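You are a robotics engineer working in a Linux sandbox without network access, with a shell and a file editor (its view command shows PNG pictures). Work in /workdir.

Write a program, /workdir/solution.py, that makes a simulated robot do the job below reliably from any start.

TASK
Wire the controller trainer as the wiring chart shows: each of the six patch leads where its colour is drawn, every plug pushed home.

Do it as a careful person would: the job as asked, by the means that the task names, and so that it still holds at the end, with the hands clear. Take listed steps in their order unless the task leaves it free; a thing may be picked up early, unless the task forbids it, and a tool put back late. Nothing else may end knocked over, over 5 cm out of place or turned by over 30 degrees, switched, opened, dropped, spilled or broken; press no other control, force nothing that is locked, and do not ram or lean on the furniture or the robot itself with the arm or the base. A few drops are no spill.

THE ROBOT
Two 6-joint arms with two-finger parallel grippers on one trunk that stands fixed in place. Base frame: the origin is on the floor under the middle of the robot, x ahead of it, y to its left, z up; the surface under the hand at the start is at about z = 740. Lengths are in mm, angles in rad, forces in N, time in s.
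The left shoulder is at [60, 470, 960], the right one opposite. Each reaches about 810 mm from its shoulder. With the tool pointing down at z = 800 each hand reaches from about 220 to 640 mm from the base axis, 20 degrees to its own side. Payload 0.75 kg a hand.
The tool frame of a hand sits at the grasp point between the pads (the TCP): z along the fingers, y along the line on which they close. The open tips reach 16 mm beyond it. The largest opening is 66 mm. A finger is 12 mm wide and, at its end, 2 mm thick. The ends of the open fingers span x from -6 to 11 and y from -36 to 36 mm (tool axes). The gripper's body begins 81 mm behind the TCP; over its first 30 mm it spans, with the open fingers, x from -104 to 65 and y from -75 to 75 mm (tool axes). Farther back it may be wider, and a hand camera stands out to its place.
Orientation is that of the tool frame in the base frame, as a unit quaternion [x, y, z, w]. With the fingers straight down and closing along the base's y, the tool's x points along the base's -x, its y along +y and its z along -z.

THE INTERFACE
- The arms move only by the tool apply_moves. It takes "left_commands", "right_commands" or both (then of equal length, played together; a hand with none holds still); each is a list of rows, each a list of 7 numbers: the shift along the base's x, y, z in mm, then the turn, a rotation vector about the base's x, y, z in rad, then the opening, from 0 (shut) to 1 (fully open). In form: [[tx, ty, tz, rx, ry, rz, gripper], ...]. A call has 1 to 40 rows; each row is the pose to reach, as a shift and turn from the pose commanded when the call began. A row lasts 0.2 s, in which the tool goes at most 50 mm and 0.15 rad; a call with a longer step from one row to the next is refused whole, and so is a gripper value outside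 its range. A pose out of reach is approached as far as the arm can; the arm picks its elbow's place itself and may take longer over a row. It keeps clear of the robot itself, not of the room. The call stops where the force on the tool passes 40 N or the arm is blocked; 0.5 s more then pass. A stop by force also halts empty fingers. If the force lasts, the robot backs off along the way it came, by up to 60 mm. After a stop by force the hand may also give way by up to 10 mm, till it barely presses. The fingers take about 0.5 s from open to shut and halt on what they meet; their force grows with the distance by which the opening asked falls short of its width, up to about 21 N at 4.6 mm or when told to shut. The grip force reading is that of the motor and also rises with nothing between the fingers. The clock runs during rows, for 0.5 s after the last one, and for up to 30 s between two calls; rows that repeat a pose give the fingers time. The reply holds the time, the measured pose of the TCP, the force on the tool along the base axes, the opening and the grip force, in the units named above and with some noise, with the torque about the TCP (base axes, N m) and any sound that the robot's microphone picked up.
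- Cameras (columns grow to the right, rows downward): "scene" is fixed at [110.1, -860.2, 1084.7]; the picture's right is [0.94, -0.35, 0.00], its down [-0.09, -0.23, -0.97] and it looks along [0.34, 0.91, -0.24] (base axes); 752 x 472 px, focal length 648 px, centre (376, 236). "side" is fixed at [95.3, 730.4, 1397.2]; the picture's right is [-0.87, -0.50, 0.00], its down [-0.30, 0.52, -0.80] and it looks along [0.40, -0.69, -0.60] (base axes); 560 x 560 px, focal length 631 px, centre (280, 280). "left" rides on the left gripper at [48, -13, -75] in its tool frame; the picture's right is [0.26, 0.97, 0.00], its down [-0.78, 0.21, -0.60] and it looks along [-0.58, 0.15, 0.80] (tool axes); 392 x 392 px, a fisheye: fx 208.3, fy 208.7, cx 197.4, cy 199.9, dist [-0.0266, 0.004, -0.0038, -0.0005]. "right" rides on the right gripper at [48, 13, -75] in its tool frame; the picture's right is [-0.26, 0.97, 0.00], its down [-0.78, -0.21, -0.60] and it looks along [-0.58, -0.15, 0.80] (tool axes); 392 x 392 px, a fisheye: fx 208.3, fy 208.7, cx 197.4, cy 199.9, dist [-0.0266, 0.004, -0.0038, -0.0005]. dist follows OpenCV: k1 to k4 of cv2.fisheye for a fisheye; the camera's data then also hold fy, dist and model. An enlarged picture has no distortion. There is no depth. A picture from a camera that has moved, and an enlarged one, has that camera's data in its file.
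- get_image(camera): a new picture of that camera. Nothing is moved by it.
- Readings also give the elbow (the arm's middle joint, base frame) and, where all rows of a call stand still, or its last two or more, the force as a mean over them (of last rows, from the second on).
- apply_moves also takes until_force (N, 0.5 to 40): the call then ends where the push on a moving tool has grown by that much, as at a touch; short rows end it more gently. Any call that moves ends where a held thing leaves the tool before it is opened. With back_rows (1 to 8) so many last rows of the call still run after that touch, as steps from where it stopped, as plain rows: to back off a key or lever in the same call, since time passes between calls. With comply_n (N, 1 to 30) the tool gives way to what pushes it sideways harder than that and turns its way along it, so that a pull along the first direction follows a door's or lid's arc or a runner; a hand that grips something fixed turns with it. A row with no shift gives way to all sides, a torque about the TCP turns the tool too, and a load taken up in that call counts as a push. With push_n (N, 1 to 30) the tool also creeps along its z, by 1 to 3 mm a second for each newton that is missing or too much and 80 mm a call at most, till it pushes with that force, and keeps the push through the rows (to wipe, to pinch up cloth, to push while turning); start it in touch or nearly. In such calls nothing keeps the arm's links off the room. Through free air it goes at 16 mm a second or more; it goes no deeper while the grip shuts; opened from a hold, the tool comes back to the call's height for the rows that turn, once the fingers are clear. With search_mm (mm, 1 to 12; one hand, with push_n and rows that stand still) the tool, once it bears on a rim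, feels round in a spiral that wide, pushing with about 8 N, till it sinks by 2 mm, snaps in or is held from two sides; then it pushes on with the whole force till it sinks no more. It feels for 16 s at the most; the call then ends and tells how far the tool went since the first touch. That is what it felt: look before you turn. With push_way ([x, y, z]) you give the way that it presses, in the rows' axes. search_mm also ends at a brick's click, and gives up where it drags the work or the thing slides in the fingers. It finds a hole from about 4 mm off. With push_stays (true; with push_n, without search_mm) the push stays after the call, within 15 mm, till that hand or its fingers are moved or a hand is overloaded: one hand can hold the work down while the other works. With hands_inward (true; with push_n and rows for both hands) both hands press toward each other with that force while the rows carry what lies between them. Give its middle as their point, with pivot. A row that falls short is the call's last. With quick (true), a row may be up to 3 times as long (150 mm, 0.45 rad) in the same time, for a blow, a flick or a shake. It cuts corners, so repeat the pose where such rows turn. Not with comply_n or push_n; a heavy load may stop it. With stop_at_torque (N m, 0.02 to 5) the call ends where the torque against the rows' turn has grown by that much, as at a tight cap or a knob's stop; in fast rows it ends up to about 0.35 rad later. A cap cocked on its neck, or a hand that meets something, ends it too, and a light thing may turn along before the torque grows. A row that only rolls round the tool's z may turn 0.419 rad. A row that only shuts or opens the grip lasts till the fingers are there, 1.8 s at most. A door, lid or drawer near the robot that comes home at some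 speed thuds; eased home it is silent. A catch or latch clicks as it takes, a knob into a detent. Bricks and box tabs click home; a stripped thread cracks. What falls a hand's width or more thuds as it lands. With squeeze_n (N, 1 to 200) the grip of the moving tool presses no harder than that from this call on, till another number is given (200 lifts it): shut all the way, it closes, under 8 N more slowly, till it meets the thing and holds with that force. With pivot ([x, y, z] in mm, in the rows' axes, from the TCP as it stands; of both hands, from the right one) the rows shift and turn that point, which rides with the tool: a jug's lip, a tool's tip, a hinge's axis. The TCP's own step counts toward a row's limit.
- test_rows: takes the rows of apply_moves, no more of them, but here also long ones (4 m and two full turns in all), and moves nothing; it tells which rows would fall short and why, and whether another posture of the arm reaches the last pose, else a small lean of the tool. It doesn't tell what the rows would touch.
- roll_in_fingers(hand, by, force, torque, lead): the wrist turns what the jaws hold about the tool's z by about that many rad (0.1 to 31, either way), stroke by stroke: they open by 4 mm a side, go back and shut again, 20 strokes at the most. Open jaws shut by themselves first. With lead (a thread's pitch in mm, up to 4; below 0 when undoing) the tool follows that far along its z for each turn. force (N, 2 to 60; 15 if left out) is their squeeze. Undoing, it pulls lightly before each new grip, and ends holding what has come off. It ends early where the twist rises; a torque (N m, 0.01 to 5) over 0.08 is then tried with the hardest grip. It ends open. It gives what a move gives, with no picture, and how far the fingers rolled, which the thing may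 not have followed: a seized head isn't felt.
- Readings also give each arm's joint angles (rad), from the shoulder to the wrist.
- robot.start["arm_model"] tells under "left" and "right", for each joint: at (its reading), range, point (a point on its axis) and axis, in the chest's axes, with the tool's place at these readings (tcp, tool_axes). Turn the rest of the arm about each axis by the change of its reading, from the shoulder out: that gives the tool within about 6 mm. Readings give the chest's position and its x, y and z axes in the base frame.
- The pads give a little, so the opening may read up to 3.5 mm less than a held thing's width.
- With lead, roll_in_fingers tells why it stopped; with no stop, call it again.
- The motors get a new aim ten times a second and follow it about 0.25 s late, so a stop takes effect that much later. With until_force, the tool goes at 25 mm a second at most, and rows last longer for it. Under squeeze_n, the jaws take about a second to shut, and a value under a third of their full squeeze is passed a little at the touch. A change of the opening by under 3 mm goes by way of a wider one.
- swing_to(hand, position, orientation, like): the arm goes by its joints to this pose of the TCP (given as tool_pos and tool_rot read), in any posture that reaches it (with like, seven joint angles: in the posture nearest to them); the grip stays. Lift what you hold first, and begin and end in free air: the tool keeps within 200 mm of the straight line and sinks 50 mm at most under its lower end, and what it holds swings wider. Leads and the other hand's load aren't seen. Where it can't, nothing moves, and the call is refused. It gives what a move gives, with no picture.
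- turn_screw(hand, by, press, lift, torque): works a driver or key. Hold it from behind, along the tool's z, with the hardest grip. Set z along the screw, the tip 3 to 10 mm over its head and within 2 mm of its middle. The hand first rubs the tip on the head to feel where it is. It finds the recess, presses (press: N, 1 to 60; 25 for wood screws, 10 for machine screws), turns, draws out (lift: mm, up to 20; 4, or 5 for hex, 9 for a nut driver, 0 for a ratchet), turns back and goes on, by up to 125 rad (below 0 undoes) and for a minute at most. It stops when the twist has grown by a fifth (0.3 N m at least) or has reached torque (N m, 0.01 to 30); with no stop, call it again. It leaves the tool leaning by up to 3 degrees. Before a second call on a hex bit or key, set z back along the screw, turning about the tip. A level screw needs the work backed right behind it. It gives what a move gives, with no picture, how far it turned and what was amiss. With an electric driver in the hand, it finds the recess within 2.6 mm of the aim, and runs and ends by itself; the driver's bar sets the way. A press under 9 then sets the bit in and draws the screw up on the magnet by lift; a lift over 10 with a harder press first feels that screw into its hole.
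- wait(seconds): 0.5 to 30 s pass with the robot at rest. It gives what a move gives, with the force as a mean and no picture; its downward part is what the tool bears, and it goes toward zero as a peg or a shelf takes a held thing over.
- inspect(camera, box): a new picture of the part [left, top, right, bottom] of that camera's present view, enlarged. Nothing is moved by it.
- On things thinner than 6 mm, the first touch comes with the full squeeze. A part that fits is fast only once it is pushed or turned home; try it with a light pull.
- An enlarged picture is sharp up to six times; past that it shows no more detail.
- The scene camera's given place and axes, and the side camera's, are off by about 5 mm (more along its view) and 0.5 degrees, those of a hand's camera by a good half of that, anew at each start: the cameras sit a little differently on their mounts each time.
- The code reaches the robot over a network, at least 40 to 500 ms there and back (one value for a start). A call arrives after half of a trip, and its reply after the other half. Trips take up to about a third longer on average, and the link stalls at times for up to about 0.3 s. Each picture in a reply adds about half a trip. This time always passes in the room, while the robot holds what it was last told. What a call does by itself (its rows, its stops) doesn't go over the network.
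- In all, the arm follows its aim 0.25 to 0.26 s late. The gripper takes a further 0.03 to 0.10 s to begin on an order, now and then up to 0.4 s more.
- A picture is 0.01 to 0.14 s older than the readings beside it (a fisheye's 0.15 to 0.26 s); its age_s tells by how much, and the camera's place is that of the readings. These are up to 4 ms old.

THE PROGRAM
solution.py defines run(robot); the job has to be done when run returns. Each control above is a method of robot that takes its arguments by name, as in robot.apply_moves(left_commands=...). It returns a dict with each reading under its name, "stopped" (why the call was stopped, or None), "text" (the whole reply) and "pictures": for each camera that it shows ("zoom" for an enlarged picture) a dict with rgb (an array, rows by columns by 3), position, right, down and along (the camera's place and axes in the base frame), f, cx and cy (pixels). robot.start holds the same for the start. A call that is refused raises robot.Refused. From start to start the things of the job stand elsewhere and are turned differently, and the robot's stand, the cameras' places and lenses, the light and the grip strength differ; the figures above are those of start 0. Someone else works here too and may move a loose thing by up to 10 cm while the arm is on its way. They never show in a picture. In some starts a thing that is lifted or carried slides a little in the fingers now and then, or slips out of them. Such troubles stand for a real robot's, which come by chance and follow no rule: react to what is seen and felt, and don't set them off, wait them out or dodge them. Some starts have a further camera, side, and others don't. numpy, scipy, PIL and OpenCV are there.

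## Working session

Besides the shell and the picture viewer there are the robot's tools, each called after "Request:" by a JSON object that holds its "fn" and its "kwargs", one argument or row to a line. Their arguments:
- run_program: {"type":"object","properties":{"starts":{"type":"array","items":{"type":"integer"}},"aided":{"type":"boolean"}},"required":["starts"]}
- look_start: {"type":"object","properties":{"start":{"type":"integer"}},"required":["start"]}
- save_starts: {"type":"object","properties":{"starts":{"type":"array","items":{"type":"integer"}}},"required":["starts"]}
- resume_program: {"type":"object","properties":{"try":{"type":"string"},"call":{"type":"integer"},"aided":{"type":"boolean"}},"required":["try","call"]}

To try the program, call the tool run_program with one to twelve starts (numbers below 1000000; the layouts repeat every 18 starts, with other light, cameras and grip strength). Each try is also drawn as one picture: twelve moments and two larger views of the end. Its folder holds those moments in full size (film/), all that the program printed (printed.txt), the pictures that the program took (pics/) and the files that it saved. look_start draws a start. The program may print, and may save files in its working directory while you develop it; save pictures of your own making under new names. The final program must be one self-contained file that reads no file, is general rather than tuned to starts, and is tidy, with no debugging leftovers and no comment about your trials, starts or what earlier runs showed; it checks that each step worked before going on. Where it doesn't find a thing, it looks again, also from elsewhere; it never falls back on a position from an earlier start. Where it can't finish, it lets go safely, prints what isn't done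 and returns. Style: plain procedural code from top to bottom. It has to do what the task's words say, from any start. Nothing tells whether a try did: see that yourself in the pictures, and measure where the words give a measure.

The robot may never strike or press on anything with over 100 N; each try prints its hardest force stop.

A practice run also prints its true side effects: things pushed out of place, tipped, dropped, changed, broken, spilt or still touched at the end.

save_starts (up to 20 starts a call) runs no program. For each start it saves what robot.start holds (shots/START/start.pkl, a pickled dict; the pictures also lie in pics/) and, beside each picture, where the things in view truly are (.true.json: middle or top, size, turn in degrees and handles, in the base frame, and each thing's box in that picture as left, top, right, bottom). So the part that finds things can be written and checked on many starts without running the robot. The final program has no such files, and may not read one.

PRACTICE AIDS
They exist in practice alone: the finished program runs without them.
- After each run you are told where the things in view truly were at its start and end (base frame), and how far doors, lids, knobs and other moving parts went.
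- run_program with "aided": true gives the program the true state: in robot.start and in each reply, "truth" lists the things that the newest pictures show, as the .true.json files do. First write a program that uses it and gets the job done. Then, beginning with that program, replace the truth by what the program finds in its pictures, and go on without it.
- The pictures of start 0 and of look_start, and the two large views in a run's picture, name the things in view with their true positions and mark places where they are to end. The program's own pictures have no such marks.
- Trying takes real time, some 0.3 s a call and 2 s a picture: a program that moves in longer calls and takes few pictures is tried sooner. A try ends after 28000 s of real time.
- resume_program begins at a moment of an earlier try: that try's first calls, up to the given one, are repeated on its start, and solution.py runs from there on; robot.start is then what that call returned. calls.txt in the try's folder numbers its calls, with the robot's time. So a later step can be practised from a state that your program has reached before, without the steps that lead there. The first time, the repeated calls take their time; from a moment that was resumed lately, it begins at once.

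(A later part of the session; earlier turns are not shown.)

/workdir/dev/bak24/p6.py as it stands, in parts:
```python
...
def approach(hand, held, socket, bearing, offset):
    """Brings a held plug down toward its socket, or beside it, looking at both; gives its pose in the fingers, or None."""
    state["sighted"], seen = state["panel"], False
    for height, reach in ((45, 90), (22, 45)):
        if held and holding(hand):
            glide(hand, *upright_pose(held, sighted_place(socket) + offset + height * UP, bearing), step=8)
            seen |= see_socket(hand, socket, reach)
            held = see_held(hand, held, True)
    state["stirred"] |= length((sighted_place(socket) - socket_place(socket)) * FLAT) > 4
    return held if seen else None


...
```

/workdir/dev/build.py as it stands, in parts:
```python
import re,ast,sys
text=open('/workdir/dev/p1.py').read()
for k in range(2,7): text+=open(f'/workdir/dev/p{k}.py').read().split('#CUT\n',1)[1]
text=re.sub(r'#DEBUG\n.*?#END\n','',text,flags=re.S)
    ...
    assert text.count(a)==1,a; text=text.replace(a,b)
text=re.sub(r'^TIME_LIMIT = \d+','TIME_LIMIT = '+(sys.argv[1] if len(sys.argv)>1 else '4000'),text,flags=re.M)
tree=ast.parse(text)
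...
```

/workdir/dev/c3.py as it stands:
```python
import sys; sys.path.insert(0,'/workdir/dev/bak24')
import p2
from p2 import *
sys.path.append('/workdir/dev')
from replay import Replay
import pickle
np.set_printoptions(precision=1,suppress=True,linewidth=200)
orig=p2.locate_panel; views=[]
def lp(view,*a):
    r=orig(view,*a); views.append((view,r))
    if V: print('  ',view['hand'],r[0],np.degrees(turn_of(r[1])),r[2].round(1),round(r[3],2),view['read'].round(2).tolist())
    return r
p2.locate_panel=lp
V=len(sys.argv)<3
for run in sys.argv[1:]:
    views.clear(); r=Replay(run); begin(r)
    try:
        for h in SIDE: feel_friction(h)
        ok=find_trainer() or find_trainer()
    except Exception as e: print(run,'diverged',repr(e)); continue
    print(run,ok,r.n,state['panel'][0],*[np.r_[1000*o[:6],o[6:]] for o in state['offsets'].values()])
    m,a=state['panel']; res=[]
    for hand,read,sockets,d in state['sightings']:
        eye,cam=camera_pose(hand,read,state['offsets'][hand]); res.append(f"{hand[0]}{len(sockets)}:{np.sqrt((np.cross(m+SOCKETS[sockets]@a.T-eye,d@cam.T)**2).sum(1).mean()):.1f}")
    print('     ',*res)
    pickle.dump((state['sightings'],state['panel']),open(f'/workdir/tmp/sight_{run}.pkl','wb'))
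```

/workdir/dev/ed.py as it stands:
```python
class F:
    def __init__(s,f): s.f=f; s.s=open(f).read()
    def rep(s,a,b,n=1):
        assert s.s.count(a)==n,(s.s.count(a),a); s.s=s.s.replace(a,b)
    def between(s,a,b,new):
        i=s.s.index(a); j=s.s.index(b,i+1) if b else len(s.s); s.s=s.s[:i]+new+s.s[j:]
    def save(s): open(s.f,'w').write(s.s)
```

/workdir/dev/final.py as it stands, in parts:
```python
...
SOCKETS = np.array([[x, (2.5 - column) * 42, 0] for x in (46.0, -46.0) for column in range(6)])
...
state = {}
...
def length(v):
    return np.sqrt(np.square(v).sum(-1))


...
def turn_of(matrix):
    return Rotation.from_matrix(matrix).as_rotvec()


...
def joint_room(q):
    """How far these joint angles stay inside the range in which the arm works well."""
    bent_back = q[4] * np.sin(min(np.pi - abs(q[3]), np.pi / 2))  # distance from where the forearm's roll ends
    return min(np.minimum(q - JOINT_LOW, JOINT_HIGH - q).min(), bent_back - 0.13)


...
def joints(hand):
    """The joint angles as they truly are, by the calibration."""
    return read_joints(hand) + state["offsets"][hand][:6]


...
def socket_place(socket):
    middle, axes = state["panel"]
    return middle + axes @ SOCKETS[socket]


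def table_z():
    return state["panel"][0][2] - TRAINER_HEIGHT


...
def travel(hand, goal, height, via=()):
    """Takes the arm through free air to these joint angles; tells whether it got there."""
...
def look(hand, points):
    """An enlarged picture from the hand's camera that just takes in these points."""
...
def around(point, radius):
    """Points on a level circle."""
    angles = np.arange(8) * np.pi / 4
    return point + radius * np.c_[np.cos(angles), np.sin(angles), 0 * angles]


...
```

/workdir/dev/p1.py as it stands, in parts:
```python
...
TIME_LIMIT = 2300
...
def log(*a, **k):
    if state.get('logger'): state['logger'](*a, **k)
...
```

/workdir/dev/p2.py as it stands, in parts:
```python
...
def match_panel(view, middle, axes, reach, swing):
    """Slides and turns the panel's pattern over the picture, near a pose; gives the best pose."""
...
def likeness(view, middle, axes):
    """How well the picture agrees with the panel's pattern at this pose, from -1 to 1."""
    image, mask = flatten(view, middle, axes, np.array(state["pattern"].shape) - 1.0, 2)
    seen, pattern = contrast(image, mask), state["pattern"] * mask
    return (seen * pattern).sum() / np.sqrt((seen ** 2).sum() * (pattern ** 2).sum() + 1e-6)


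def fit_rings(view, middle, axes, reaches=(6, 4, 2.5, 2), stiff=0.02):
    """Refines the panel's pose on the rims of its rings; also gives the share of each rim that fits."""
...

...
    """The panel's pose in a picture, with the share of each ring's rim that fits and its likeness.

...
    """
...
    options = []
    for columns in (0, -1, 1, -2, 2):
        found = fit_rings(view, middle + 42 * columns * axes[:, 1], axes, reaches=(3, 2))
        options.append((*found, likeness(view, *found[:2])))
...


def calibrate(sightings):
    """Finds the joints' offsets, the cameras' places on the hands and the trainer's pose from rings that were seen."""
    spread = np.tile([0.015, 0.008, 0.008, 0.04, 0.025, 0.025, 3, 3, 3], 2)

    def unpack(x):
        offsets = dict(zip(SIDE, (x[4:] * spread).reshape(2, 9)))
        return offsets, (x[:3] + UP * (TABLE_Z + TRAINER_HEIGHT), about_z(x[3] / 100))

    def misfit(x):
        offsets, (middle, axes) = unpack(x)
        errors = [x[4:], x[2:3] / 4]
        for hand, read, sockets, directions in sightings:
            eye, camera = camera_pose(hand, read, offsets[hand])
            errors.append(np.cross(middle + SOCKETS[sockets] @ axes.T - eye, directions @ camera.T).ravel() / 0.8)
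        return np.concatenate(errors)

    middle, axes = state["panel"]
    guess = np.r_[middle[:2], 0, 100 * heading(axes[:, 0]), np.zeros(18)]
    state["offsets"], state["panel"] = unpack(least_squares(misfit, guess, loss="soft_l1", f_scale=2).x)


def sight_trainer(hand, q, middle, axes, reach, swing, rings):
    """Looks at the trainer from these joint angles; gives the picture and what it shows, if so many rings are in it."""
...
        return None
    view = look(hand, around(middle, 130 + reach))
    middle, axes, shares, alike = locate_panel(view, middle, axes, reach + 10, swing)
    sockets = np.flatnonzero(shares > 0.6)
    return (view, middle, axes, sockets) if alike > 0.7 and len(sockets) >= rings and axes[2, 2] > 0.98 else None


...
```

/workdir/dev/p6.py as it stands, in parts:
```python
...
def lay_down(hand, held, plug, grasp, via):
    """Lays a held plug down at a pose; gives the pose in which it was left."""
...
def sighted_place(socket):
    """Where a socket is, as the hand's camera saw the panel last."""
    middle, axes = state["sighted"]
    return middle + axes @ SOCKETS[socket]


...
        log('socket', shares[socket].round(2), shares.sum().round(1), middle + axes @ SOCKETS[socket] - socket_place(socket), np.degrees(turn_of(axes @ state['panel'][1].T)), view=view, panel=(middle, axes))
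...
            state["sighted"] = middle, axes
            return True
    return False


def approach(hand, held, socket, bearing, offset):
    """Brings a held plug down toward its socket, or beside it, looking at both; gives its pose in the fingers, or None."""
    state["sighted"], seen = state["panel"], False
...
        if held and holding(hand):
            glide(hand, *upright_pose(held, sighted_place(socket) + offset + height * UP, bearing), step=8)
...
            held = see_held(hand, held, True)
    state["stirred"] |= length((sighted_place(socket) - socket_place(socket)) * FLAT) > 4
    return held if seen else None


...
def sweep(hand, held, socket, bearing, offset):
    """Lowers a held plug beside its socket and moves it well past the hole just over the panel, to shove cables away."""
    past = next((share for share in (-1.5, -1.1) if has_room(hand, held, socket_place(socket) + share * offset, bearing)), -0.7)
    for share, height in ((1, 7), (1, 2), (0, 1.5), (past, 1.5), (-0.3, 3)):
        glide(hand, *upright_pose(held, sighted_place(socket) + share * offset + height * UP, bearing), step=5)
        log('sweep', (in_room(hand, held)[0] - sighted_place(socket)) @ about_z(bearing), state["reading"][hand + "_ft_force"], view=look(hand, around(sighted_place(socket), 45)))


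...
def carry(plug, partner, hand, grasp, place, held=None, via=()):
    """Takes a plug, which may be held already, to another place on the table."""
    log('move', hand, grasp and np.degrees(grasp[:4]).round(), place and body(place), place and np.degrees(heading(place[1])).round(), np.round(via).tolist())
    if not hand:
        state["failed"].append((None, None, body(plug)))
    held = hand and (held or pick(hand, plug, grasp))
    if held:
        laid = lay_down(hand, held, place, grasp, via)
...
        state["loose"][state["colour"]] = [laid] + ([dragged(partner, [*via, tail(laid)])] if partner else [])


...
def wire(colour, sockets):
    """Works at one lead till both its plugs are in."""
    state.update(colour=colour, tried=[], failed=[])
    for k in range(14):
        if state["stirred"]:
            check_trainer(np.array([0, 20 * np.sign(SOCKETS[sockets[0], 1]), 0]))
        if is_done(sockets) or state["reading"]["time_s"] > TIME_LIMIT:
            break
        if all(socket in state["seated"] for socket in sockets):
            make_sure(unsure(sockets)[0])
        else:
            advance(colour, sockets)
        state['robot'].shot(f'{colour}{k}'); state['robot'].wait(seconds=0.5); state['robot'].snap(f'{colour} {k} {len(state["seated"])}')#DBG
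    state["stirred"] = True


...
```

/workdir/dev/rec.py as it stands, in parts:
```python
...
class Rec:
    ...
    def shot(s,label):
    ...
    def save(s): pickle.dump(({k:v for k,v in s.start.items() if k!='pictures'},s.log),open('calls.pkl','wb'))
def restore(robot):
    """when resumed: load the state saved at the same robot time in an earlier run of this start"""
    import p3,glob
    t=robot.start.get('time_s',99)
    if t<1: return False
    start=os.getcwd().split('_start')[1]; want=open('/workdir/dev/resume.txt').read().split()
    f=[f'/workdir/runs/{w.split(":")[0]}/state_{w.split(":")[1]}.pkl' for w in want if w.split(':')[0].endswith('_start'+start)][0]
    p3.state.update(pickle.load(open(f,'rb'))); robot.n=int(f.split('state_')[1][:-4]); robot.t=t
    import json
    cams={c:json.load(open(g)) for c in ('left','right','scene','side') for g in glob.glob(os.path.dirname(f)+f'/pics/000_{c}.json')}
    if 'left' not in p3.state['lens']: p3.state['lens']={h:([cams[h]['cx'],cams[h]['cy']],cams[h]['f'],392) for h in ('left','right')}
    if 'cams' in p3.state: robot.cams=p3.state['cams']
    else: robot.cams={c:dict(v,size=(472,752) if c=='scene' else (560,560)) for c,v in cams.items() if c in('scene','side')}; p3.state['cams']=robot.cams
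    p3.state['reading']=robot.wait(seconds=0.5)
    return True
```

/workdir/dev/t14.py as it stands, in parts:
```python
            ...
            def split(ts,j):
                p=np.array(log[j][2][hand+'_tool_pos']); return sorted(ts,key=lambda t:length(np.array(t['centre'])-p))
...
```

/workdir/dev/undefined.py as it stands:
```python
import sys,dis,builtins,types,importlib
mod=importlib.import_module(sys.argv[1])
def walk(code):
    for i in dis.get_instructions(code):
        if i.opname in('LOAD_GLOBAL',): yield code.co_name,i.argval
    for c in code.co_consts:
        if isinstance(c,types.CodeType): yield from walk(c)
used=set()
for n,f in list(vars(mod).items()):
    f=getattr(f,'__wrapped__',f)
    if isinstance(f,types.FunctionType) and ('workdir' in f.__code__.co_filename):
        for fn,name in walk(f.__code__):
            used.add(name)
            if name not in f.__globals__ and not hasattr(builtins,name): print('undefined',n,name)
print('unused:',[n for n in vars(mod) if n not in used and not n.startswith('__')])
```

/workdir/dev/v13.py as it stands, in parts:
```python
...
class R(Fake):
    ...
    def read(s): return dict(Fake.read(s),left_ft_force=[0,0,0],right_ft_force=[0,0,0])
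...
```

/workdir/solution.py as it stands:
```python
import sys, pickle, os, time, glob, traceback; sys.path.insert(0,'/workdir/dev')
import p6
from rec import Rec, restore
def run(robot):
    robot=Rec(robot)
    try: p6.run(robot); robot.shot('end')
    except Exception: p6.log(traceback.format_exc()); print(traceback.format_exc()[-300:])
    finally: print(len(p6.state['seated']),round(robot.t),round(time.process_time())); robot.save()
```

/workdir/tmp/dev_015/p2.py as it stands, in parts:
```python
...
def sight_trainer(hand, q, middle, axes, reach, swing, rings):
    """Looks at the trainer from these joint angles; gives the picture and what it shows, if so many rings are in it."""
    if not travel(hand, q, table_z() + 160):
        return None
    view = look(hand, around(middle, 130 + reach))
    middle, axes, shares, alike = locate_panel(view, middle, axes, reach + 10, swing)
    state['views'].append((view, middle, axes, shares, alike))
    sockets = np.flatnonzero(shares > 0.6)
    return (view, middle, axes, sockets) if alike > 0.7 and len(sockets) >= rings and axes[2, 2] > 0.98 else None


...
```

```bash
cd /workdir/dev; python - <<'E'
from ed import F
f=F('p2.py')
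f.rep('''    if not travel(hand, q, table_z() + 160):
        return None
    view = look(hand, around(middle, 130 + reach))''','''    if not travel(hand, q, table_z() + 160) or joint_room(joints(hand)) < -0.05:
        return None
    view = look(hand, around(middle, 130 + reach))''')
f.between('def locate_panel','def calibrate','''def locate_panel(view, expected, axes, reach, swing):
    """The panel's pose in a picture, with the share of each ring's rim that fits and its likeness.

    The rings also fit when they are counted a column or two off, so those poses are compared.
    """
    middle, axes, _ = fit_rings(view, *match_panel(view, expected, axes, reach, swing), reaches=(6, 4))
    options = []
    for columns in (0, -1, 1, -2, 2):
        found = fit_rings(view, middle + 42 * columns * axes[:, 1], axes, reaches=(3, 2))
        options.append((*found, likeness(view, *found[:2])))
    return max(options, key=lambda option: option[3] + 0.05 * option[2].sum() + 0.12 * (length(option[0] - expected) < 20))


''')
f.save()
f=F('p6.py')
f.between('def see_socket','def approach','''def see_socket(hand, socket, radius):
    """Looks at the panel round a socket; tells whether it could be made out. In a wide picture it is sought farther off."""
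    view, wide = look(hand, around(sighted_place(socket), radius)), radius > 60
    for guess in [state["sighted"]] + ([match_panel(view, *state["sighted"], 12, 0)] if wide else []):
        middle, axes, shares = fit_rings(view, *guess, reaches=(5, 3, 2) if wide else (3, 2, 1.5), stiff=0.05)
        log('socket', shares[socket].round(2), shares.sum().round(1), middle + axes @ SOCKETS[socket] - socket_place(socket), np.degrees(turn_of(axes @ state['panel'][1].T)), view=view, panel=(middle, axes))
        if shares[socket] >= 0.3 or shares.sum() >= 1.5:
            state["sighted"] = middle, axes
            return True
    return False


''')
f.rep('''    for height, reach in ((45, 90), (22, 45)):''','''    for height, radius in ((45, 90), (22, 45)):''')
f.rep('''seen |= see_socket(hand, socket, reach)''','''seen |= see_socket(hand, socket, radius)''')
f.rep('''        laid = lay_down(hand, held, place, grasp, via)
''','''        laid = lay_down(hand, held, place, grasp, via)
        state["stirred"] |= len(via) > 0
''')
f.save()
E
python undefined.py p6; python build.py 5000; python undefined.py final; python c3.py 024_start66 024_start54 2>&1 | tail -4 | cut -c1-220
```

```text
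unused: ['functools', 'NamedTuple', 'run']
1808 lines
unused: ['functools', 'NamedTuple', 'run']
024_start66 True 49 [ 491.6 -144.5  791.7] [ -5.5  24.8 -38.6  32.1  -4.   33.8   6.   -0.4  -6.6] [-19.1  -0.9  -5.2   3.4  19.2 -11.5   4.4  -1.1   0.3]
      r12:0.2 r10:0.5 r11:0.6 r9:0.5 r8:0.5 r11:0.3 r10:0.3 l11:1.0 l12:0.4 l11:1.0 l9:0.7 l10:2.2 l12:0.8
024_start54 True 47 [477.4  15.2 788.7] [-20.2   2.7  -4.1  49.1  -7.3 -17.    0.2  -0.9  -0.1] [-11.9  -5.3  10.1  31.4 -24.4  22.7   4.7  -0.   -2.2]
      r12:0.3 r10:0.3 r11:0.4 r10:0.3 r10:0.4 r12:0.3 r10:0.2 l11:0.2 l9:0.3 l12:0.2 l12:0.2 l12:0.1 l12:0.2
```

```bash
cd /workdir/dev; cat > build_logged.py <<'E'
import re
text=open('/workdir/dev/p1.py').read()
for k in range(2,7): text+=open(f'/workdir/dev/p{k}.py').read().split('#CUT\n',1)[1]
for a,b in (("state['robot'].shot(f'{colour}{k}'); state['robot'].wait(seconds=0.5); ",""),("state['robot'].wait(seconds=0.5); ",""),
            (", view=look(hand, around(sighted_place(socket), 45)))",")"),("def run(robot):","def run_job(robot):")):
    assert text.count(a)==1,a; text=text.replace(a,b)
text=re.sub(r'^TIME_LIMIT = \d+','TIME_LIMIT = 3200',text,flags=re.M)
rec=open('rec.py').read().split('def restore')[0]
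rec=re.sub(r'^ +import p[35]\n','',rec,flags=re.M).replace('p3.','').replace('p5.','')
text+='\n\n'+rec+'''
def run(robot):
    import traceback
    robot=Rec(robot)
    try: run_job(robot); robot.shot('end')
    except Exception: log(traceback.format_exc()); print(traceback.format_exc()[-300:])
    finally: print(len(state['seated']),round(robot.t),round(time.process_time())); robot.save()
'''
open('logged.py','w').write(text)
E
python build_logged.py && python -c "import logged" && python undefined.py logged; cp logged.py /workdir/solution.py; mkdir -p bak25; cp p?.py bak25/
```

```text
unused: ['functools', 'NamedTuple', 'pickle', 'os', 'run']
```

Request:
{"fn": "run_program", "kwargs": {
  "starts": [77,78,79,83,85,87,84,72,73,88,80,86],
  "aided": false
}}

```text
start 77: the program ran to its end; ended at 272 s after 91 calls; force stops 0; side effects: none; picture: runs/025_start77/film.png
truly, at the start (base frame, mm): red patch lead middle [389.0, -412.0, 742.0]; red plug middle [489.0, -384.0, 746.0], turned -87.0 degrees; red plug middle [515.0, -426.0, 746.0], turned -87.0 degrees; blue patch lead middle [445.0, 175.0, 742.0]; blue plug middle [521.0, 245.0, 746.0], turned -60.0 degrees; blue plug middle [564.0, 220.0, 746.0], turned -60.0 degrees; black patch lead middle [449.0, -356.0, 742.0]; black plug middle [547.0, -324.0, 746.0], turned -84.0 degrees; black plug middle [576.0, -364.0, 746.0], turned -84.0 degrees; yellow patch lead middle [353.0, 28.0, 743.0]; yellow plug middle [437.0, 90.0, 746.0], turned -66.0 degrees; yellow plug middle [476.0, 60.0, 746.0], turned -67.0 degrees; green patch lead middle [392.0, 67.0, 742.0]; green plug middle [456.0, 140.0, 746.0], turned -58.0 degrees; green plug middle [511.0, 124.0, 746.0], turned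 -56.0 degrees; white patch lead middle [454.0, -598.0, 742.0]
truly, at the end (base frame, mm): red patch lead middle [389.0, -412.0, 742.0]; red plug middle [489.0, -384.0, 746.0], turned -87.0 degrees; red plug middle [515.0, -426.0, 746.0], turned -87.0 degrees; blue patch lead middle [445.0, 175.0, 742.0]; blue plug middle [521.0, 245.0, 746.0], turned -60.0 degrees; blue plug middle [564.0, 220.0, 746.0], turned -60.0 degrees; black patch lead middle [449.0, -356.0, 742.0]; black plug middle [547.0, -324.0, 746.0], turned -84.0 degrees; black plug middle [576.0, -364.0, 746.0], turned -84.0 degrees; yellow patch lead middle [320.0, 43.0, 745.0]; yellow plug middle [333.0, -65.0, 746.0], turned -165.0 degrees; yellow plug middle [452.0, 55.0, 746.0], turned -82.0 degrees; green patch lead middle [392.0, 67.0, 742.0]; green plug middle [456.0, 140.0, 746.0], turned -58.0 degrees; green plug middle [511.0, 124.0, 746.0], turned -56.0 degrees; white patch lead middle [454.0, -598.0, 742.0]
gs')},open(f'state_{s.n}.pkl','wb')); s.logger('=====',name)
    ~~~~~~~~~~~^^^^^^^^^^^^^^^^^^^^^^^^^^^^^^^^^^^^^^^^^^^^^^^^^^^^^^^^^^^^^^^^^^^^^^^^^^^^^^^^^^^^^^^^^^^^^^^^^^^^^^^^^^^^^^^^^^^^^^^^^^
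_pickle.PicklingError: Can't pickle <class '<run_path>.Grasp'>: import of module '<run_path>' failed

0 272 24

start 78: the program ran to its end; ended at 267 s after 102 calls; force stops 0; side effects: none; picture: runs/025_start78/film.png
truly, at the start (base frame, mm): red patch lead middle [424.0, -261.0, 742.0]; red plug middle [527.0, -248.0, 746.0], turned -96.0 degrees; red plug middle [546.0, -293.0, 746.0], turned -96.0 degrees; blue patch lead middle [470.0, 450.0, 742.0]; blue plug middle [573.0, 438.0, 746.0], turned -110.0 degrees; blue plug middle [581.0, 389.0, 746.0], turned -110.0 degrees; black patch lead middle [274.0, -218.0, 742.0]; black plug middle [352.0, -150.0, 746.0], turned -62.0 degrees; black plug middle [394.0, -176.0, 746.0], turned -62.0 degrees; yellow patch lead middle [331.0, 182.0, 742.0]; yellow plug middle [416.0, 242.0, 746.0], turned -68.0 degrees; yellow plug middle [454.0, 212.0, 746.0], turned -68.0 degrees; green patch lead middle [434.0, 354.0, 742.0]; green plug middle [531.0, 320.0, 746.0], turned -122.0 degrees; green plug middle [529.0, 271.0, 746.0], turned -122.0 degrees; white patch lead middle [411.0, -384.0, 742.0]
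truly, at the end (base frame, mm): red patch lead middle [424.0, -261.0, 742.0]; red plug middle [527.0, -248.0, 746.0], turned -96.0 degrees; red plug middle [546.0, -293.0, 746.0], turned -96.0 degrees; blue patch lead middle [470.0, 450.0, 742.0]; blue plug middle [573.0, 438.0, 746.0], turned -110.0 degrees; blue plug middle [581.0, 389.0, 746.0], turned -110.0 degrees; black patch lead middle [274.0, -218.0, 742.0]; black plug middle [352.0, -150.0, 746.0], turned -62.0 degrees; black plug middle [394.0, -176.0, 746.0], turned -62.0 degrees; yellow patch lead middle [379.0, 119.0, 826.0]; yellow plug middle [445.0, 52.0, 805.0], turned -17.0 degrees; yellow plug middle [461.0, 199.0, 749.0], turned 121.0 degrees; green patch lead middle [434.0, 354.0, 742.0]; green plug middle [531.0, 320.0, 746.0], turned -122.0 degrees; green plug middle [529.0, 271.0, 746.0], turned -122.0 degrees; white patch lead middle [411.0, -384.0, 742.0]
gs')},open(f'state_{s.n}.pkl','wb')); s.logger('=====',name)
    ~~~~~~~~~~~^^^^^^^^^^^^^^^^^^^^^^^^^^^^^^^^^^^^^^^^^^^^^^^^^^^^^^^^^^^^^^^^^^^^^^^^^^^^^^^^^^^^^^^^^^^^^^^^^^^^^^^^^^^^^^^^^^^^^^^^^^
_pickle.PicklingError: Can't pickle <class '<run_path>.Grasp'>: import of module '<run_path>' failed

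1 267 23

start 79: the program ran to its end; ended at 327 s after 111 calls; force stops 0; side effects: none; picture: runs/025_start79/film.png
truly, at the start (base frame, mm): red patch lead middle [274.0, -164.0, 742.0]; red plug middle [376.0, -182.0, 746.0], turned -113.0 degrees; red plug middle [381.0, -231.0, 746.0], turned -113.0 degrees; blue patch lead middle [396.0, 451.0, 742.0]; blue plug middle [498.0, 480.0, 746.0], turned -86.0 degrees; blue plug middle [519.0, 441.0, 746.0], turned -86.0 degrees; black patch lead middle [462.0, -150.0, 742.0]; black plug middle [555.0, -105.0, 746.0], turned -77.0 degrees; black plug middle [588.0, -142.0, 746.0], turned -77.0 degrees; yellow patch lead middle [362.0, 255.0, 742.0]; yellow plug middle [462.0, 284.0, 746.0], turned -87.0 degrees; yellow plug middle [488.0, 242.0, 746.0], turned -87.0 degrees; green patch lead middle [450.0, 379.0, 743.0]; green plug middle [547.0, 344.0, 746.0], turned -122.0 degrees; green plug middle [544.0, 294.0, 746.0], turned -123.0 degrees; white patch lead middle [431.0, -280.0, 742.0]
truly, at the end (base frame, mm): red patch lead middle [274.0, -164.0, 742.0]; red plug middle [376.0, -182.0, 746.0], turned -113.0 degrees; red plug middle [381.0, -231.0, 746.0], turned -113.0 degrees; blue patch lead middle [396.0, 451.0, 742.0]; blue plug middle [498.0, 480.0, 746.0], turned -86.0 degrees; blue plug middle [519.0, 441.0, 746.0], turned -86.0 degrees; black patch lead middle [462.0, -150.0, 742.0]; black plug middle [555.0, -105.0, 746.0], turned -77.0 degrees; black plug middle [588.0, -142.0, 746.0], turned -77.0 degrees; yellow patch lead middle [441.0, 130.0, 810.0]; yellow plug middle [507.0, 98.0, 805.0], turned 99.0 degrees; yellow plug middle [498.0, 232.0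, 753.0], turned 119.0 degrees; green patch lead middle [450.0, 379.0, 743.0]; green plug middle [547.0, 344.0, 746.0], turned -122.0 degrees; green plug middle [544.0, 294.0, 746.0], turned -123.0 degrees; white patch lead middle [431.0, -280.0, 742.0]
gs')},open(f'state_{s.n}.pkl','wb')); s.logger('=====',name)
    ~~~~~~~~~~~^^^^^^^^^^^^^^^^^^^^^^^^^^^^^^^^^^^^^^^^^^^^^^^^^^^^^^^^^^^^^^^^^^^^^^^^^^^^^^^^^^^^^^^^^^^^^^^^^^^^^^^^^^^^^^^^^^^^^^^^^^
_pickle.PicklingError: Can't pickle <class '<run_path>.Grasp'>: import of module '<run_path>' failed

1 327 24

start 83: the program ran to its end; ended at 367 s after 137 calls; force stops 0; side effects: none; picture: runs/025_start83/film.png
truly, at the start (base frame, mm): red patch lead middle [523.0, -421.0, 742.0]; red plug middle [596.0, -352.0, 746.0], turned -54.0 degrees; red plug middle [641.0, -373.0, 746.0], turned -54.0 degrees; blue patch lead middle [413.0, 345.0, 743.0]; blue plug middle [517.0, 349.0, 746.0], turned -101.0 degrees; blue plug middle [533.0, 302.0, 746.0], turned -101.0 degrees; black patch lead middle [319.0, -280.0, 742.0]; black plug middle [421.0, -261.0, 746.0], turned -93.0 degrees; black plug middle [443.0, -306.0, 746.0], turned -93.0 degrees; yellow patch lead middle [319.0, 86.0, 742.0]; yellow plug middle [410.0, 136.0, 746.0], turned -74.0 degrees; yellow plug middle [445.0, 101.0, 746.0], turned -74.0 degrees; green patch lead middle [491.0, 288.0, 742.0]; green plug middle [586.0, 247.0, 746.0], turned -126.0 degrees; green plug middle [580.0, 198.0, 746.0], turned -126.0 degrees; white patch lead middle [485.0, -508.0, 742.0]
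truly, at the end (base frame, mm): red patch lead middle [523.0, -421.0, 742.0]; red plug middle [596.0, -352.0, 746.0], turned -54.0 degrees; red plug middle [641.0, -373.0, 746.0], turned -54.0 degrees; blue patch lead middle [413.0, 345.0, 743.0]; blue plug middle [517.0, 349.0, 746.0], turned -101.0 degrees; blue plug middle [533.0, 302.0, 746.0], turned -101.0 degrees; black patch lead middle [319.0, -280.0, 742.0]; black plug middle [421.0, -261.0, 746.0], turned -93.0 degrees; black plug middle [443.0, -306.0, 746.0], turned -93.0 degrees; yellow patch lead middle [449.0, -48.0, 795.0]; yellow plug middle [545.0, -76.0, 805.0], turned 49.0 degrees; yellow plug middle [444.0, 92.0, 746.0], turned 145.0 degrees; green patch lead middle [491.0, 288.0, 742.0]; green plug middle [586.0, 247.0, 746.0], turned -126.0 degrees; green plug middle [580.0, 198.0, 746.0], turned -126.0 degrees; white patch lead middle [485.0, -508.0, 742.0]
gs')},open(f'state_{s.n}.pkl','wb')); s.logger('=====',name)
    ~~~~~~~~~~~^^^^^^^^^^^^^^^^^^^^^^^^^^^^^^^^^^^^^^^^^^^^^^^^^^^^^^^^^^^^^^^^^^^^^^^^^^^^^^^^^^^^^^^^^^^^^^^^^^^^^^^^^^^^^^^^^^^^^^^^^^
_pickle.PicklingError: Can't pickle <class '<run_path>.Grasp'>: import of module '<run_path>' failed

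1 366 24

start 85: the program ran to its end; ended at 311 s after 114 calls; force stops 0; side effects: none; picture: runs/025_start85/film.png
truly, at the start (base frame, mm): red patch lead middle [338.0, -246.0, 742.0]; red plug middle [440.0, -233.0, 746.0], turned -95.0 degrees; red plug middle [460.0, -278.0, 746.0], turned -95.0 degrees; blue patch lead middle [320.0, 406.0, 742.0]; blue plug middle [423.0, 400.0, 746.0], turned -106.0 degrees; blue plug middle [434.0, 352.0, 746.0], turned -106.0 degrees; black patch lead middle [410.0, -198.0, 742.0]; black plug middle [502.0, -162.0, 746.0], turned -71.0 degrees; black plug middle [538.0, -195.0, 746.0], turned -71.0 degrees; yellow patch lead middle [460.0, 198.0, 742.0]; yellow plug middle [555.0, 237.0, 746.0], turned -78.0 degrees; yellow plug middle [588.0, 196.0, 746.0], turned -89.0 degrees; green patch lead middle [518.0, 270.0, 742.0]; green plug middle [614.0, 308.0, 746.0], turned -80.0 degrees; green plug middle [644.0, 269.0, 746.0], turned -81.0 degrees; white patch lead middle [409.0, -349.0, 742.0]
truly, at the end (base frame, mm): red patch lead middle [338.0, -246.0, 742.0]; red plug middle [440.0, -233.0, 746.0], turned -95.0 degrees; red plug middle [460.0, -278.0, 746.0], turned -95.0 degrees; blue patch lead middle [320.0, 406.0, 742.0]; blue plug middle [423.0, 400.0, 746.0], turned -106.0 degrees; blue plug middle [434.0, 352.0, 746.0], turned -106.0 degrees; black patch lead middle [410.0, -198.0, 742.0]; black plug middle [502.0, -162.0, 746.0], turned -71.0 degrees; black plug middle [538.0, -195.0, 746.0], turned -71.0 degrees; yellow patch lead middle [495.0, 101.0, 803.0]; yellow plug middle [529.0, 50.0, 805.0], turned 78.0 degrees; yellow plug middle [596.0, 182.0, 751.0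], turned 105.0 degrees; green patch lead middle [518.0, 270.0, 742.0]; green plug middle [614.0, 308.0, 746.0], turned -80.0 degrees; green plug middle [644.0, 269.0, 746.0], turned -81.0 degrees; white patch lead middle [409.0, -349.0, 742.0]
gs')},open(f'state_{s.n}.pkl','wb')); s.logger('=====',name)
    ~~~~~~~~~~~^^^^^^^^^^^^^^^^^^^^^^^^^^^^^^^^^^^^^^^^^^^^^^^^^^^^^^^^^^^^^^^^^^^^^^^^^^^^^^^^^^^^^^^^^^^^^^^^^^^^^^^^^^^^^^^^^^^^^^^^^^
_pickle.PicklingError: Can't pickle <class '<run_path>.Grasp'>: import of module '<run_path>' failed

1 310 24

start 87: the program ran to its end; ended at 308 s after 132 calls; force stops 0; side effects: none; picture: runs/025_start87/film.png
truly, at the start (base frame, mm): red patch lead middle [362.0, -274.0, 742.0]; red plug middle [462.0, -248.0, 746.0], turned -89.0 degrees; red plug middle [487.0, -291.0, 746.0], turned -89.0 degrees; blue patch lead middle [487.0, 447.0, 742.0]; blue plug middle [589.0, 424.0, 746.0], turned -115.0 degrees; blue plug middle [592.0, 375.0, 746.0], turned -115.0 degrees; black patch lead middle [381.0, -150.0, 742.0]; black plug middle [484.0, -160.0, 746.0], turned -109.0 degrees; black plug middle [493.0, -209.0, 746.0], turned -109.0 degrees; yellow patch lead middle [461.0, 196.0, 742.0]; yellow plug middle [565.0, 201.0, 746.0], turned -100.0 degrees; yellow plug middle [581.0, 154.0, 746.0], turned -100.0 degrees; green patch lead middle [293.0, 219.0, 742.0]; green plug middle [360.0, 297.0, 746.0], turned -54.0 degrees; green plug middle [405.0, 276.0, 746.0], turned -54.0 degrees; white patch lead middle [393.0, -401.0, 742.0]
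truly, at the end (base frame, mm): red patch lead middle [362.0, -274.0, 742.0]; red plug middle [462.0, -248.0, 746.0], turned -89.0 degrees; red plug middle [487.0, -291.0, 746.0], turned -89.0 degrees; blue patch lead middle [487.0, 447.0, 742.0]; blue plug middle [589.0, 424.0, 746.0], turned -115.0 degrees; blue plug middle [592.0, 375.0, 746.0], turned -115.0 degrees; black patch lead middle [381.0, -150.0, 742.0]; black plug middle [484.0, -160.0, 746.0], turned -109.0 degrees; black plug middle [493.0, -209.0, 746.0], turned -109.0 degrees; yellow patch lead middle [449.0, 119.0, 798.0]; yellow plug middle [462.0, 39.0, 805.0], turned -2.0 degrees; yellow plug middle [579.0, 140.0, 746.0], turned 80.0 degrees; green patch lead middle [293.0, 219.0, 742.0]; green plug middle [360.0, 297.0, 746.0], turned -54.0 degrees; green plug middle [405.0, 276.0, 746.0], turned -54.0 degrees; white patch lead middle [393.0, -401.0, 742.0]
gs')},open(f'state_{s.n}.pkl','wb')); s.logger('=====',name)
    ~~~~~~~~~~~^^^^^^^^^^^^^^^^^^^^^^^^^^^^^^^^^^^^^^^^^^^^^^^^^^^^^^^^^^^^^^^^^^^^^^^^^^^^^^^^^^^^^^^^^^^^^^^^^^^^^^^^^^^^^^^^^^^^^^^^^^
_pickle.PicklingError: Can't pickle <class '<run_path>.Grasp'>: import of module '<run_path>' failed

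1 308 24

start 84: the program ran to its end; ended at 326 s after 111 calls; force stops 0; side effects: none; picture: runs/025_start84/film.png
truly, at the start (base frame, mm): red patch lead middle [436.0, -433.0, 742.0]; red plug middle [537.0, -408.0, 746.0], turned -89.0 degrees; red plug middle [562.0, -451.0, 746.0], turned -89.0 degrees; blue patch lead middle [418.0, 176.0, 742.0]; blue plug middle [512.0, 218.0, 746.0], turned -79.0 degrees; blue plug middle [544.0, 181.0, 746.0], turned -79.0 degrees; black patch lead middle [357.0, -384.0, 742.0]; black plug middle [448.0, -334.0, 746.0], turned -74.0 degrees; black plug middle [483.0, -369.0, 746.0], turned -74.0 degrees; yellow patch lead middle [334.0, -8.0, 743.0]; yellow plug middle [408.0, 65.0, 746.0], turned -59.0 degrees; yellow plug middle [451.0, 40.0, 746.0], turned -61.0 degrees; green patch lead middle [442.0, 36.0, 742.0]; green plug middle [531.0, 88.0, 746.0], turned -73.0 degrees; green plug middle [567.0, 54.0, 746.0], turned -73.0 degrees; white patch lead middle [455.0, -573.0, 742.0]
truly, at the end (base frame, mm): red patch lead middle [436.0, -433.0, 742.0]; red plug middle [537.0, -408.0, 746.0], turned -89.0 degrees; red plug middle [562.0, -451.0, 746.0], turned -89.0 degrees; blue patch lead middle [418.0, 176.0, 742.0]; blue plug middle [512.0, 218.0, 746.0], turned -79.0 degrees; blue plug middle [544.0, 181.0, 746.0], turned -79.0 degrees; black patch lead middle [357.0, -384.0, 742.0]; black plug middle [448.0, -334.0, 746.0], turned -74.0 degrees; black plug middle [483.0, -369.0, 746.0], turned -74.0 degrees; yellow patch lead middle [434.0, -67.0, 839.0]; yellow plug middle [535.0, -117.0, 805.0], turned 171.0 degrees; yellow plug middle [457.0, 35.0, 750.0], turned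 133.0 degrees; green patch lead middle [442.0, 36.0, 742.0]; green plug middle [531.0, 88.0, 746.0], turned -73.0 degrees; green plug middle [567.0, 54.0, 746.0], turned -73.0 degrees; white patch lead middle [455.0, -573.0, 742.0]
gs')},open(f'state_{s.n}.pkl','wb')); s.logger('=====',name)
    ~~~~~~~~~~~^^^^^^^^^^^^^^^^^^^^^^^^^^^^^^^^^^^^^^^^^^^^^^^^^^^^^^^^^^^^^^^^^^^^^^^^^^^^^^^^^^^^^^^^^^^^^^^^^^^^^^^^^^^^^^^^^^^^^^^^^^
_pickle.PicklingError: Can't pickle <class '<run_path>.Grasp'>: import of module '<run_path>' failed

1 326 24

start 72: the program ran to its end; ended at 288 s after 109 calls; force stops 0; side effects: none; picture: runs/025_start72/film.png
truly, at the start (base frame, mm): red patch lead middle [368.0, -323.0, 742.0]; red plug middle [447.0, -251.0, 746.0], turned -59.0 degrees; red plug middle [483.0, -277.0, 746.0], turned -61.0 degrees; blue patch lead middle [468.0, 337.0, 742.0]; blue plug middle [566.0, 371.0, 746.0], turned -84.0 degrees; blue plug middle [594.0, 331.0, 746.0], turned -84.0 degrees; black patch lead middle [422.0, -151.0, 742.0]; black plug middle [524.0, -172.0, 746.0], turned -116.0 degrees; black plug middle [527.0, -221.0, 746.0], turned -116.0 degrees; yellow patch lead middle [334.0, 186.0, 742.0]; yellow plug middle [427.0, 233.0, 746.0], turned -76.0 degrees; yellow plug middle [460.0, 197.0, 746.0], turned -76.0 degrees; green patch lead middle [411.0, 262.0, 742.0]; green plug middle [510.0, 279.0, 746.0], turned -86.0 degrees; green plug middle [537.0, 238.0, 746.0], turned -86.0 degrees; white patch lead middle [401.0, -366.0, 757.0]
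truly, at the end (base frame, mm): red patch lead middle [368.0, -323.0, 742.0]; red plug middle [447.0, -251.0, 746.0], turned -59.0 degrees; red plug middle [483.0, -277.0, 746.0], turned -61.0 degrees; blue patch lead middle [468.0, 337.0, 742.0]; blue plug middle [566.0, 371.0, 746.0], turned -84.0 degrees; blue plug middle [594.0, 331.0, 746.0], turned -84.0 degrees; black patch lead middle [422.0, -151.0, 742.0]; black plug middle [524.0, -172.0, 746.0], turned -116.0 degrees; black plug middle [527.0, -221.0, 746.0], turned -116.0 degrees; yellow patch lead middle [414.0, 60.0, 792.0]; yellow plug middle [394.0, 206.0, 746.0], turned -25.0 degrees; yellow plug middle [517.0, 40.0, 805.0], turned 78.0 degrees; green patch lead middle [411.0, 262.0, 742.0]; green plug middle [510.0, 279.0, 746.0], turned -86.0 degrees; green plug middle [537.0, 238.0, 746.0], turned -86.0 degrees; white patch lead middle [401.0, -366.0, 757.0]
gs')},open(f'state_{s.n}.pkl','wb')); s.logger('=====',name)
    ~~~~~~~~~~~^^^^^^^^^^^^^^^^^^^^^^^^^^^^^^^^^^^^^^^^^^^^^^^^^^^^^^^^^^^^^^^^^^^^^^^^^^^^^^^^^^^^^^^^^^^^^^^^^^^^^^^^^^^^^^^^^^^^^^^^^^
_pickle.PicklingError: Can't pickle <class '<run_path>.Grasp'>: import of module '<run_path>' failed

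1 288 24

start 73: the program ran to its end; ended at 257 s after 103 calls; force stops 0; side effects: none; picture: runs/025_start73/film.png
truly, at the start (base frame, mm): red patch lead middle [303.0, -269.0, 743.0]; red plug middle [400.0, -234.0, 746.0], turned -82.0 degrees; red plug middle [429.0, -273.0, 746.0], turned -85.0 degrees; blue patch lead middle [437.0, 350.0, 742.0]; blue plug middle [526.0, 373.0, 746.0], turned -67.0 degrees; blue plug middle [565.0, 343.0, 746.0], turned -67.0 degrees; black patch lead middle [379.0, -157.0, 742.0]; black plug middle [482.0, -168.0, 746.0], turned -109.0 degrees; black plug middle [491.0, -216.0, 746.0], turned -109.0 degrees; yellow patch lead middle [271.0, 228.0, 742.0]; yellow plug middle [375.0, 236.0, 746.0], turned -98.0 degrees; yellow plug middle [392.0, 190.0, 746.0], turned -98.0 degrees; green patch lead middle [307.0, 327.0, 742.0]; green plug middle [411.0, 332.0, 746.0], turned -100.0 degrees; green plug middle [427.0, 286.0, 746.0], turned -100.0 degrees; white patch lead middle [352.0, -321.0, 743.0]
truly, at the end (base frame, mm): red patch lead middle [303.0, -269.0, 743.0]; red plug middle [400.0, -234.0, 746.0], turned -82.0 degrees; red plug middle [429.0, -273.0, 746.0], turned -85.0 degrees; blue patch lead middle [437.0, 350.0, 742.0]; blue plug middle [526.0, 373.0, 746.0], turned -67.0 degrees; blue plug middle [565.0, 343.0, 746.0], turned -67.0 degrees; black patch lead middle [379.0, -157.0, 742.0]; black plug middle [482.0, -168.0, 746.0], turned -109.0 degrees; black plug middle [491.0, -216.0, 746.0], turned -109.0 degrees; yellow patch lead middle [359.0, 101.0, 824.0]; yellow plug middle [456.0, 41.0, 805.0], turned -5.0 degrees; yellow plug middle [395.0, 175.0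, 746.0], turned 99.0 degrees; green patch lead middle [307.0, 327.0, 742.0]; green plug middle [411.0, 332.0, 746.0], turned -100.0 degrees; green plug middle [427.0, 286.0, 746.0], turned -100.0 degrees; white patch lead middle [352.0, -321.0, 743.0]
gs')},open(f'state_{s.n}.pkl','wb')); s.logger('=====',name)
    ~~~~~~~~~~~^^^^^^^^^^^^^^^^^^^^^^^^^^^^^^^^^^^^^^^^^^^^^^^^^^^^^^^^^^^^^^^^^^^^^^^^^^^^^^^^^^^^^^^^^^^^^^^^^^^^^^^^^^^^^^^^^^^^^^^^^^
_pickle.PicklingError: Can't pickle <class '<run_path>.Grasp'>: import of module '<run_path>' failed

1 256 23

start 88: the program ran to its end; ended at 264 s after 103 calls; force stops 0; side effects: none; picture: runs/025_start88/film.png
truly, at the start (base frame, mm): red patch lead middle [495.0, -239.0, 742.0]; red plug middle [582.0, -185.0, 746.0], turned -71.0 degrees; red plug middle [619.0, -217.0, 746.0], turned -71.0 degrees; blue patch lead middle [511.0, 306.0, 747.0]; blue plug middle [574.0, 386.0, 746.0], turned -54.0 degrees; blue plug middle [619.0, 366.0, 746.0], turned -54.0 degrees; black patch lead middle [382.0, -132.0, 742.0]; black plug middle [487.0, -134.0, 746.0], turned -106.0 degrees; black plug middle [498.0, -182.0, 746.0], turned -106.0 degrees; yellow patch lead middle [345.0, 194.0, 742.0]; yellow plug middle [438.0, 240.0, 746.0], turned -76.0 degrees; yellow plug middle [471.0, 204.0, 746.0], turned -76.0 degrees; green patch lead middle [402.0, 338.0, 742.0]; green plug middle [505.0, 333.0, 746.0], turned -106.0 degrees; green plug middle [516.0, 285.0, 746.0], turned -106.0 degrees; white patch lead middle [448.0, -416.0, 742.0]
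truly, at the end (base frame, mm): red patch lead middle [495.0, -239.0, 742.0]; red plug middle [582.0, -185.0, 746.0], turned -71.0 degrees; red plug middle [619.0, -217.0, 746.0], turned -71.0 degrees; blue patch lead middle [511.0, 306.0, 747.0]; blue plug middle [574.0, 386.0, 746.0], turned -54.0 degrees; blue plug middle [619.0, 366.0, 746.0], turned -54.0 degrees; black patch lead middle [382.0, -132.0, 742.0]; black plug middle [487.0, -134.0, 746.0], turned -106.0 degrees; black plug middle [498.0, -182.0, 746.0], turned -106.0 degrees; yellow patch lead middle [404.0, 95.0, 804.0]; yellow plug middle [454.0, 53.0, 805.0], turned 95.0 degrees; yellow plug middle [480.0, 193.0, 752.0], turned 110.0 degrees; green patch lead middle [402.0, 338.0, 742.0]; green plug middle [505.0, 333.0, 746.0], turned -106.0 degrees; green plug middle [516.0, 285.0, 746.0], turned -106.0 degrees; white patch lead middle [448.0, -416.0, 742.0]
gs')},open(f'state_{s.n}.pkl','wb')); s.logger('=====',name)
    ~~~~~~~~~~~^^^^^^^^^^^^^^^^^^^^^^^^^^^^^^^^^^^^^^^^^^^^^^^^^^^^^^^^^^^^^^^^^^^^^^^^^^^^^^^^^^^^^^^^^^^^^^^^^^^^^^^^^^^^^^^^^^^^^^^^^^
_pickle.PicklingError: Can't pickle <class '<run_path>.Grasp'>: import of module '<run_path>' failed

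1 264 22

start 80: the program ran to its end; ended at 280 s after 103 calls; force stops 0; side effects: none; picture: runs/025_start80/film.png
truly, at the start (base frame, mm): red patch lead middle [442.0, -403.0, 744.0]; red plug middle [522.0, -338.0, 746.0], turned -62.0 degrees; red plug middle [564.0, -368.0, 746.0], turned -66.0 degrees; blue patch lead middle [348.0, 333.0, 742.0]; blue plug middle [451.0, 346.0, 746.0], turned -95.0 degrees; blue plug middle [471.0, 301.0, 746.0], turned -95.0 degrees; black patch lead middle [286.0, -350.0, 742.0]; black plug middle [360.0, -278.0, 746.0], turned -58.0 degrees; black plug middle [403.0, -302.0, 746.0], turned -58.0 degrees; yellow patch lead middle [341.0, 118.0, 742.0]; yellow plug middle [442.0, 142.0, 746.0], turned -89.0 degrees; yellow plug middle [466.0, 99.0, 746.0], turned -89.0 degrees; green patch lead middle [456.0, 192.0, 742.0]; green plug middle [549.0, 238.0, 746.0], turned -76.0 degrees; green plug middle [582.0, 202.0, 746.0], turned -76.0 degrees; white patch lead middle [464.0, -409.0, 743.0]
truly, at the end (base frame, mm): red patch lead middle [442.0, -403.0, 744.0]; red plug middle [522.0, -338.0, 746.0], turned -62.0 degrees; red plug middle [564.0, -368.0, 746.0], turned -66.0 degrees; blue patch lead middle [348.0, 333.0, 742.0]; blue plug middle [451.0, 346.0, 746.0], turned -95.0 degrees; blue plug middle [471.0, 301.0, 746.0], turned -95.0 degrees; black patch lead middle [286.0, -350.0, 742.0]; black plug middle [360.0, -278.0, 746.0], turned -58.0 degrees; black plug middle [403.0, -302.0, 746.0], turned -58.0 degrees; yellow patch lead middle [421.0, 9.0, 805.0]; yellow plug middle [513.0, -42.0, 805.0], turned 64.0 degrees; yellow plug middle [461.0, 85.0, 746.0],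 turned 91.0 degrees; green patch lead middle [456.0, 192.0, 742.0]; green plug middle [549.0, 238.0, 746.0], turned -76.0 degrees; green plug middle [582.0, 202.0, 746.0], turned -76.0 degrees; white patch lead middle [464.0, -409.0, 743.0]
gs')},open(f'state_{s.n}.pkl','wb')); s.logger('=====',name)
    ~~~~~~~~~~~^^^^^^^^^^^^^^^^^^^^^^^^^^^^^^^^^^^^^^^^^^^^^^^^^^^^^^^^^^^^^^^^^^^^^^^^^^^^^^^^^^^^^^^^^^^^^^^^^^^^^^^^^^^^^^^^^^^^^^^^^^
_pickle.PicklingError: Can't pickle <class '<run_path>.Grasp'>: import of module '<run_path>' failed

1 280 23

start 86: the program ran to its end; ended at 312 s after 107 calls; force stops 0; side effects: none; picture: runs/025_start86/film.png
truly, at the start (base frame, mm): red patch lead middle [491.0, -372.0, 744.0]; red plug middle [565.0, -301.0, 746.0], turned -61.0 degrees; red plug middle [607.0, -327.0, 746.0], turned -61.0 degrees; blue patch lead middle [278.0, 325.0, 742.0]; blue plug middle [378.0, 352.0, 746.0], turned -88.0 degrees; blue plug middle [404.0, 309.0, 746.0], turned -88.0 degrees; black patch lead middle [364.0, -353.0, 742.0]; black plug middle [457.0, -308.0, 746.0], turned -77.0 degrees; black plug middle [490.0, -344.0, 746.0], turned -77.0 degrees; yellow patch lead middle [415.0, 82.0, 742.0]; yellow plug middle [509.0, 125.0, 746.0], turned -78.0 degrees; yellow plug middle [541.0, 88.0, 746.0], turned -78.0 degrees; green patch lead middle [454.0, 166.0, 742.0]; green plug middle [526.0, 241.0, 746.0], turned -57.0 degrees; green plug middle [570.0, 218.0, 746.0], turned -57.0 degrees; white patch lead middle [267.0, -480.0, 742.0]
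truly, at the end (base frame, mm): red patch lead middle [491.0, -372.0, 744.0]; red plug middle [565.0, -301.0, 746.0], turned -61.0 degrees; red plug middle [607.0, -327.0, 746.0], turned -61.0 degrees; blue patch lead middle [278.0, 325.0, 742.0]; blue plug middle [378.0, 352.0, 746.0], turned -88.0 degrees; blue plug middle [404.0, 309.0, 746.0], turned -88.0 degrees; black patch lead middle [364.0, -353.0, 742.0]; black plug middle [457.0, -308.0, 746.0], turned -77.0 degrees; black plug middle [490.0, -344.0, 746.0], turned -77.0 degrees; yellow patch lead middle [443.0, 6.0, 816.0]; yellow plug middle [488.0, -68.0, 805.0], turned 15.0 degrees; yellow plug middle [547.0, 74.0, 747.0], turned 107.0 degrees; green patch lead middle [454.0, 166.0, 742.0]; green plug middle [526.0, 241.0, 746.0], turned -57.0 degrees; green plug middle [570.0, 218.0, 746.0], turned -57.0 degrees; white patch lead middle [267.0, -480.0, 742.0]
gs')},open(f'state_{s.n}.pkl','wb')); s.logger('=====',name)
    ~~~~~~~~~~~^^^^^^^^^^^^^^^^^^^^^^^^^^^^^^^^^^^^^^^^^^^^^^^^^^^^^^^^^^^^^^^^^^^^^^^^^^^^^^^^^^^^^^^^^^^^^^^^^^^^^^^^^^^^^^^^^^^^^^^^^^
_pickle.PicklingError: Can't pickle <class '<run_path>.Grasp'>: import of module '<run_path>' failed

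1 312 23
```

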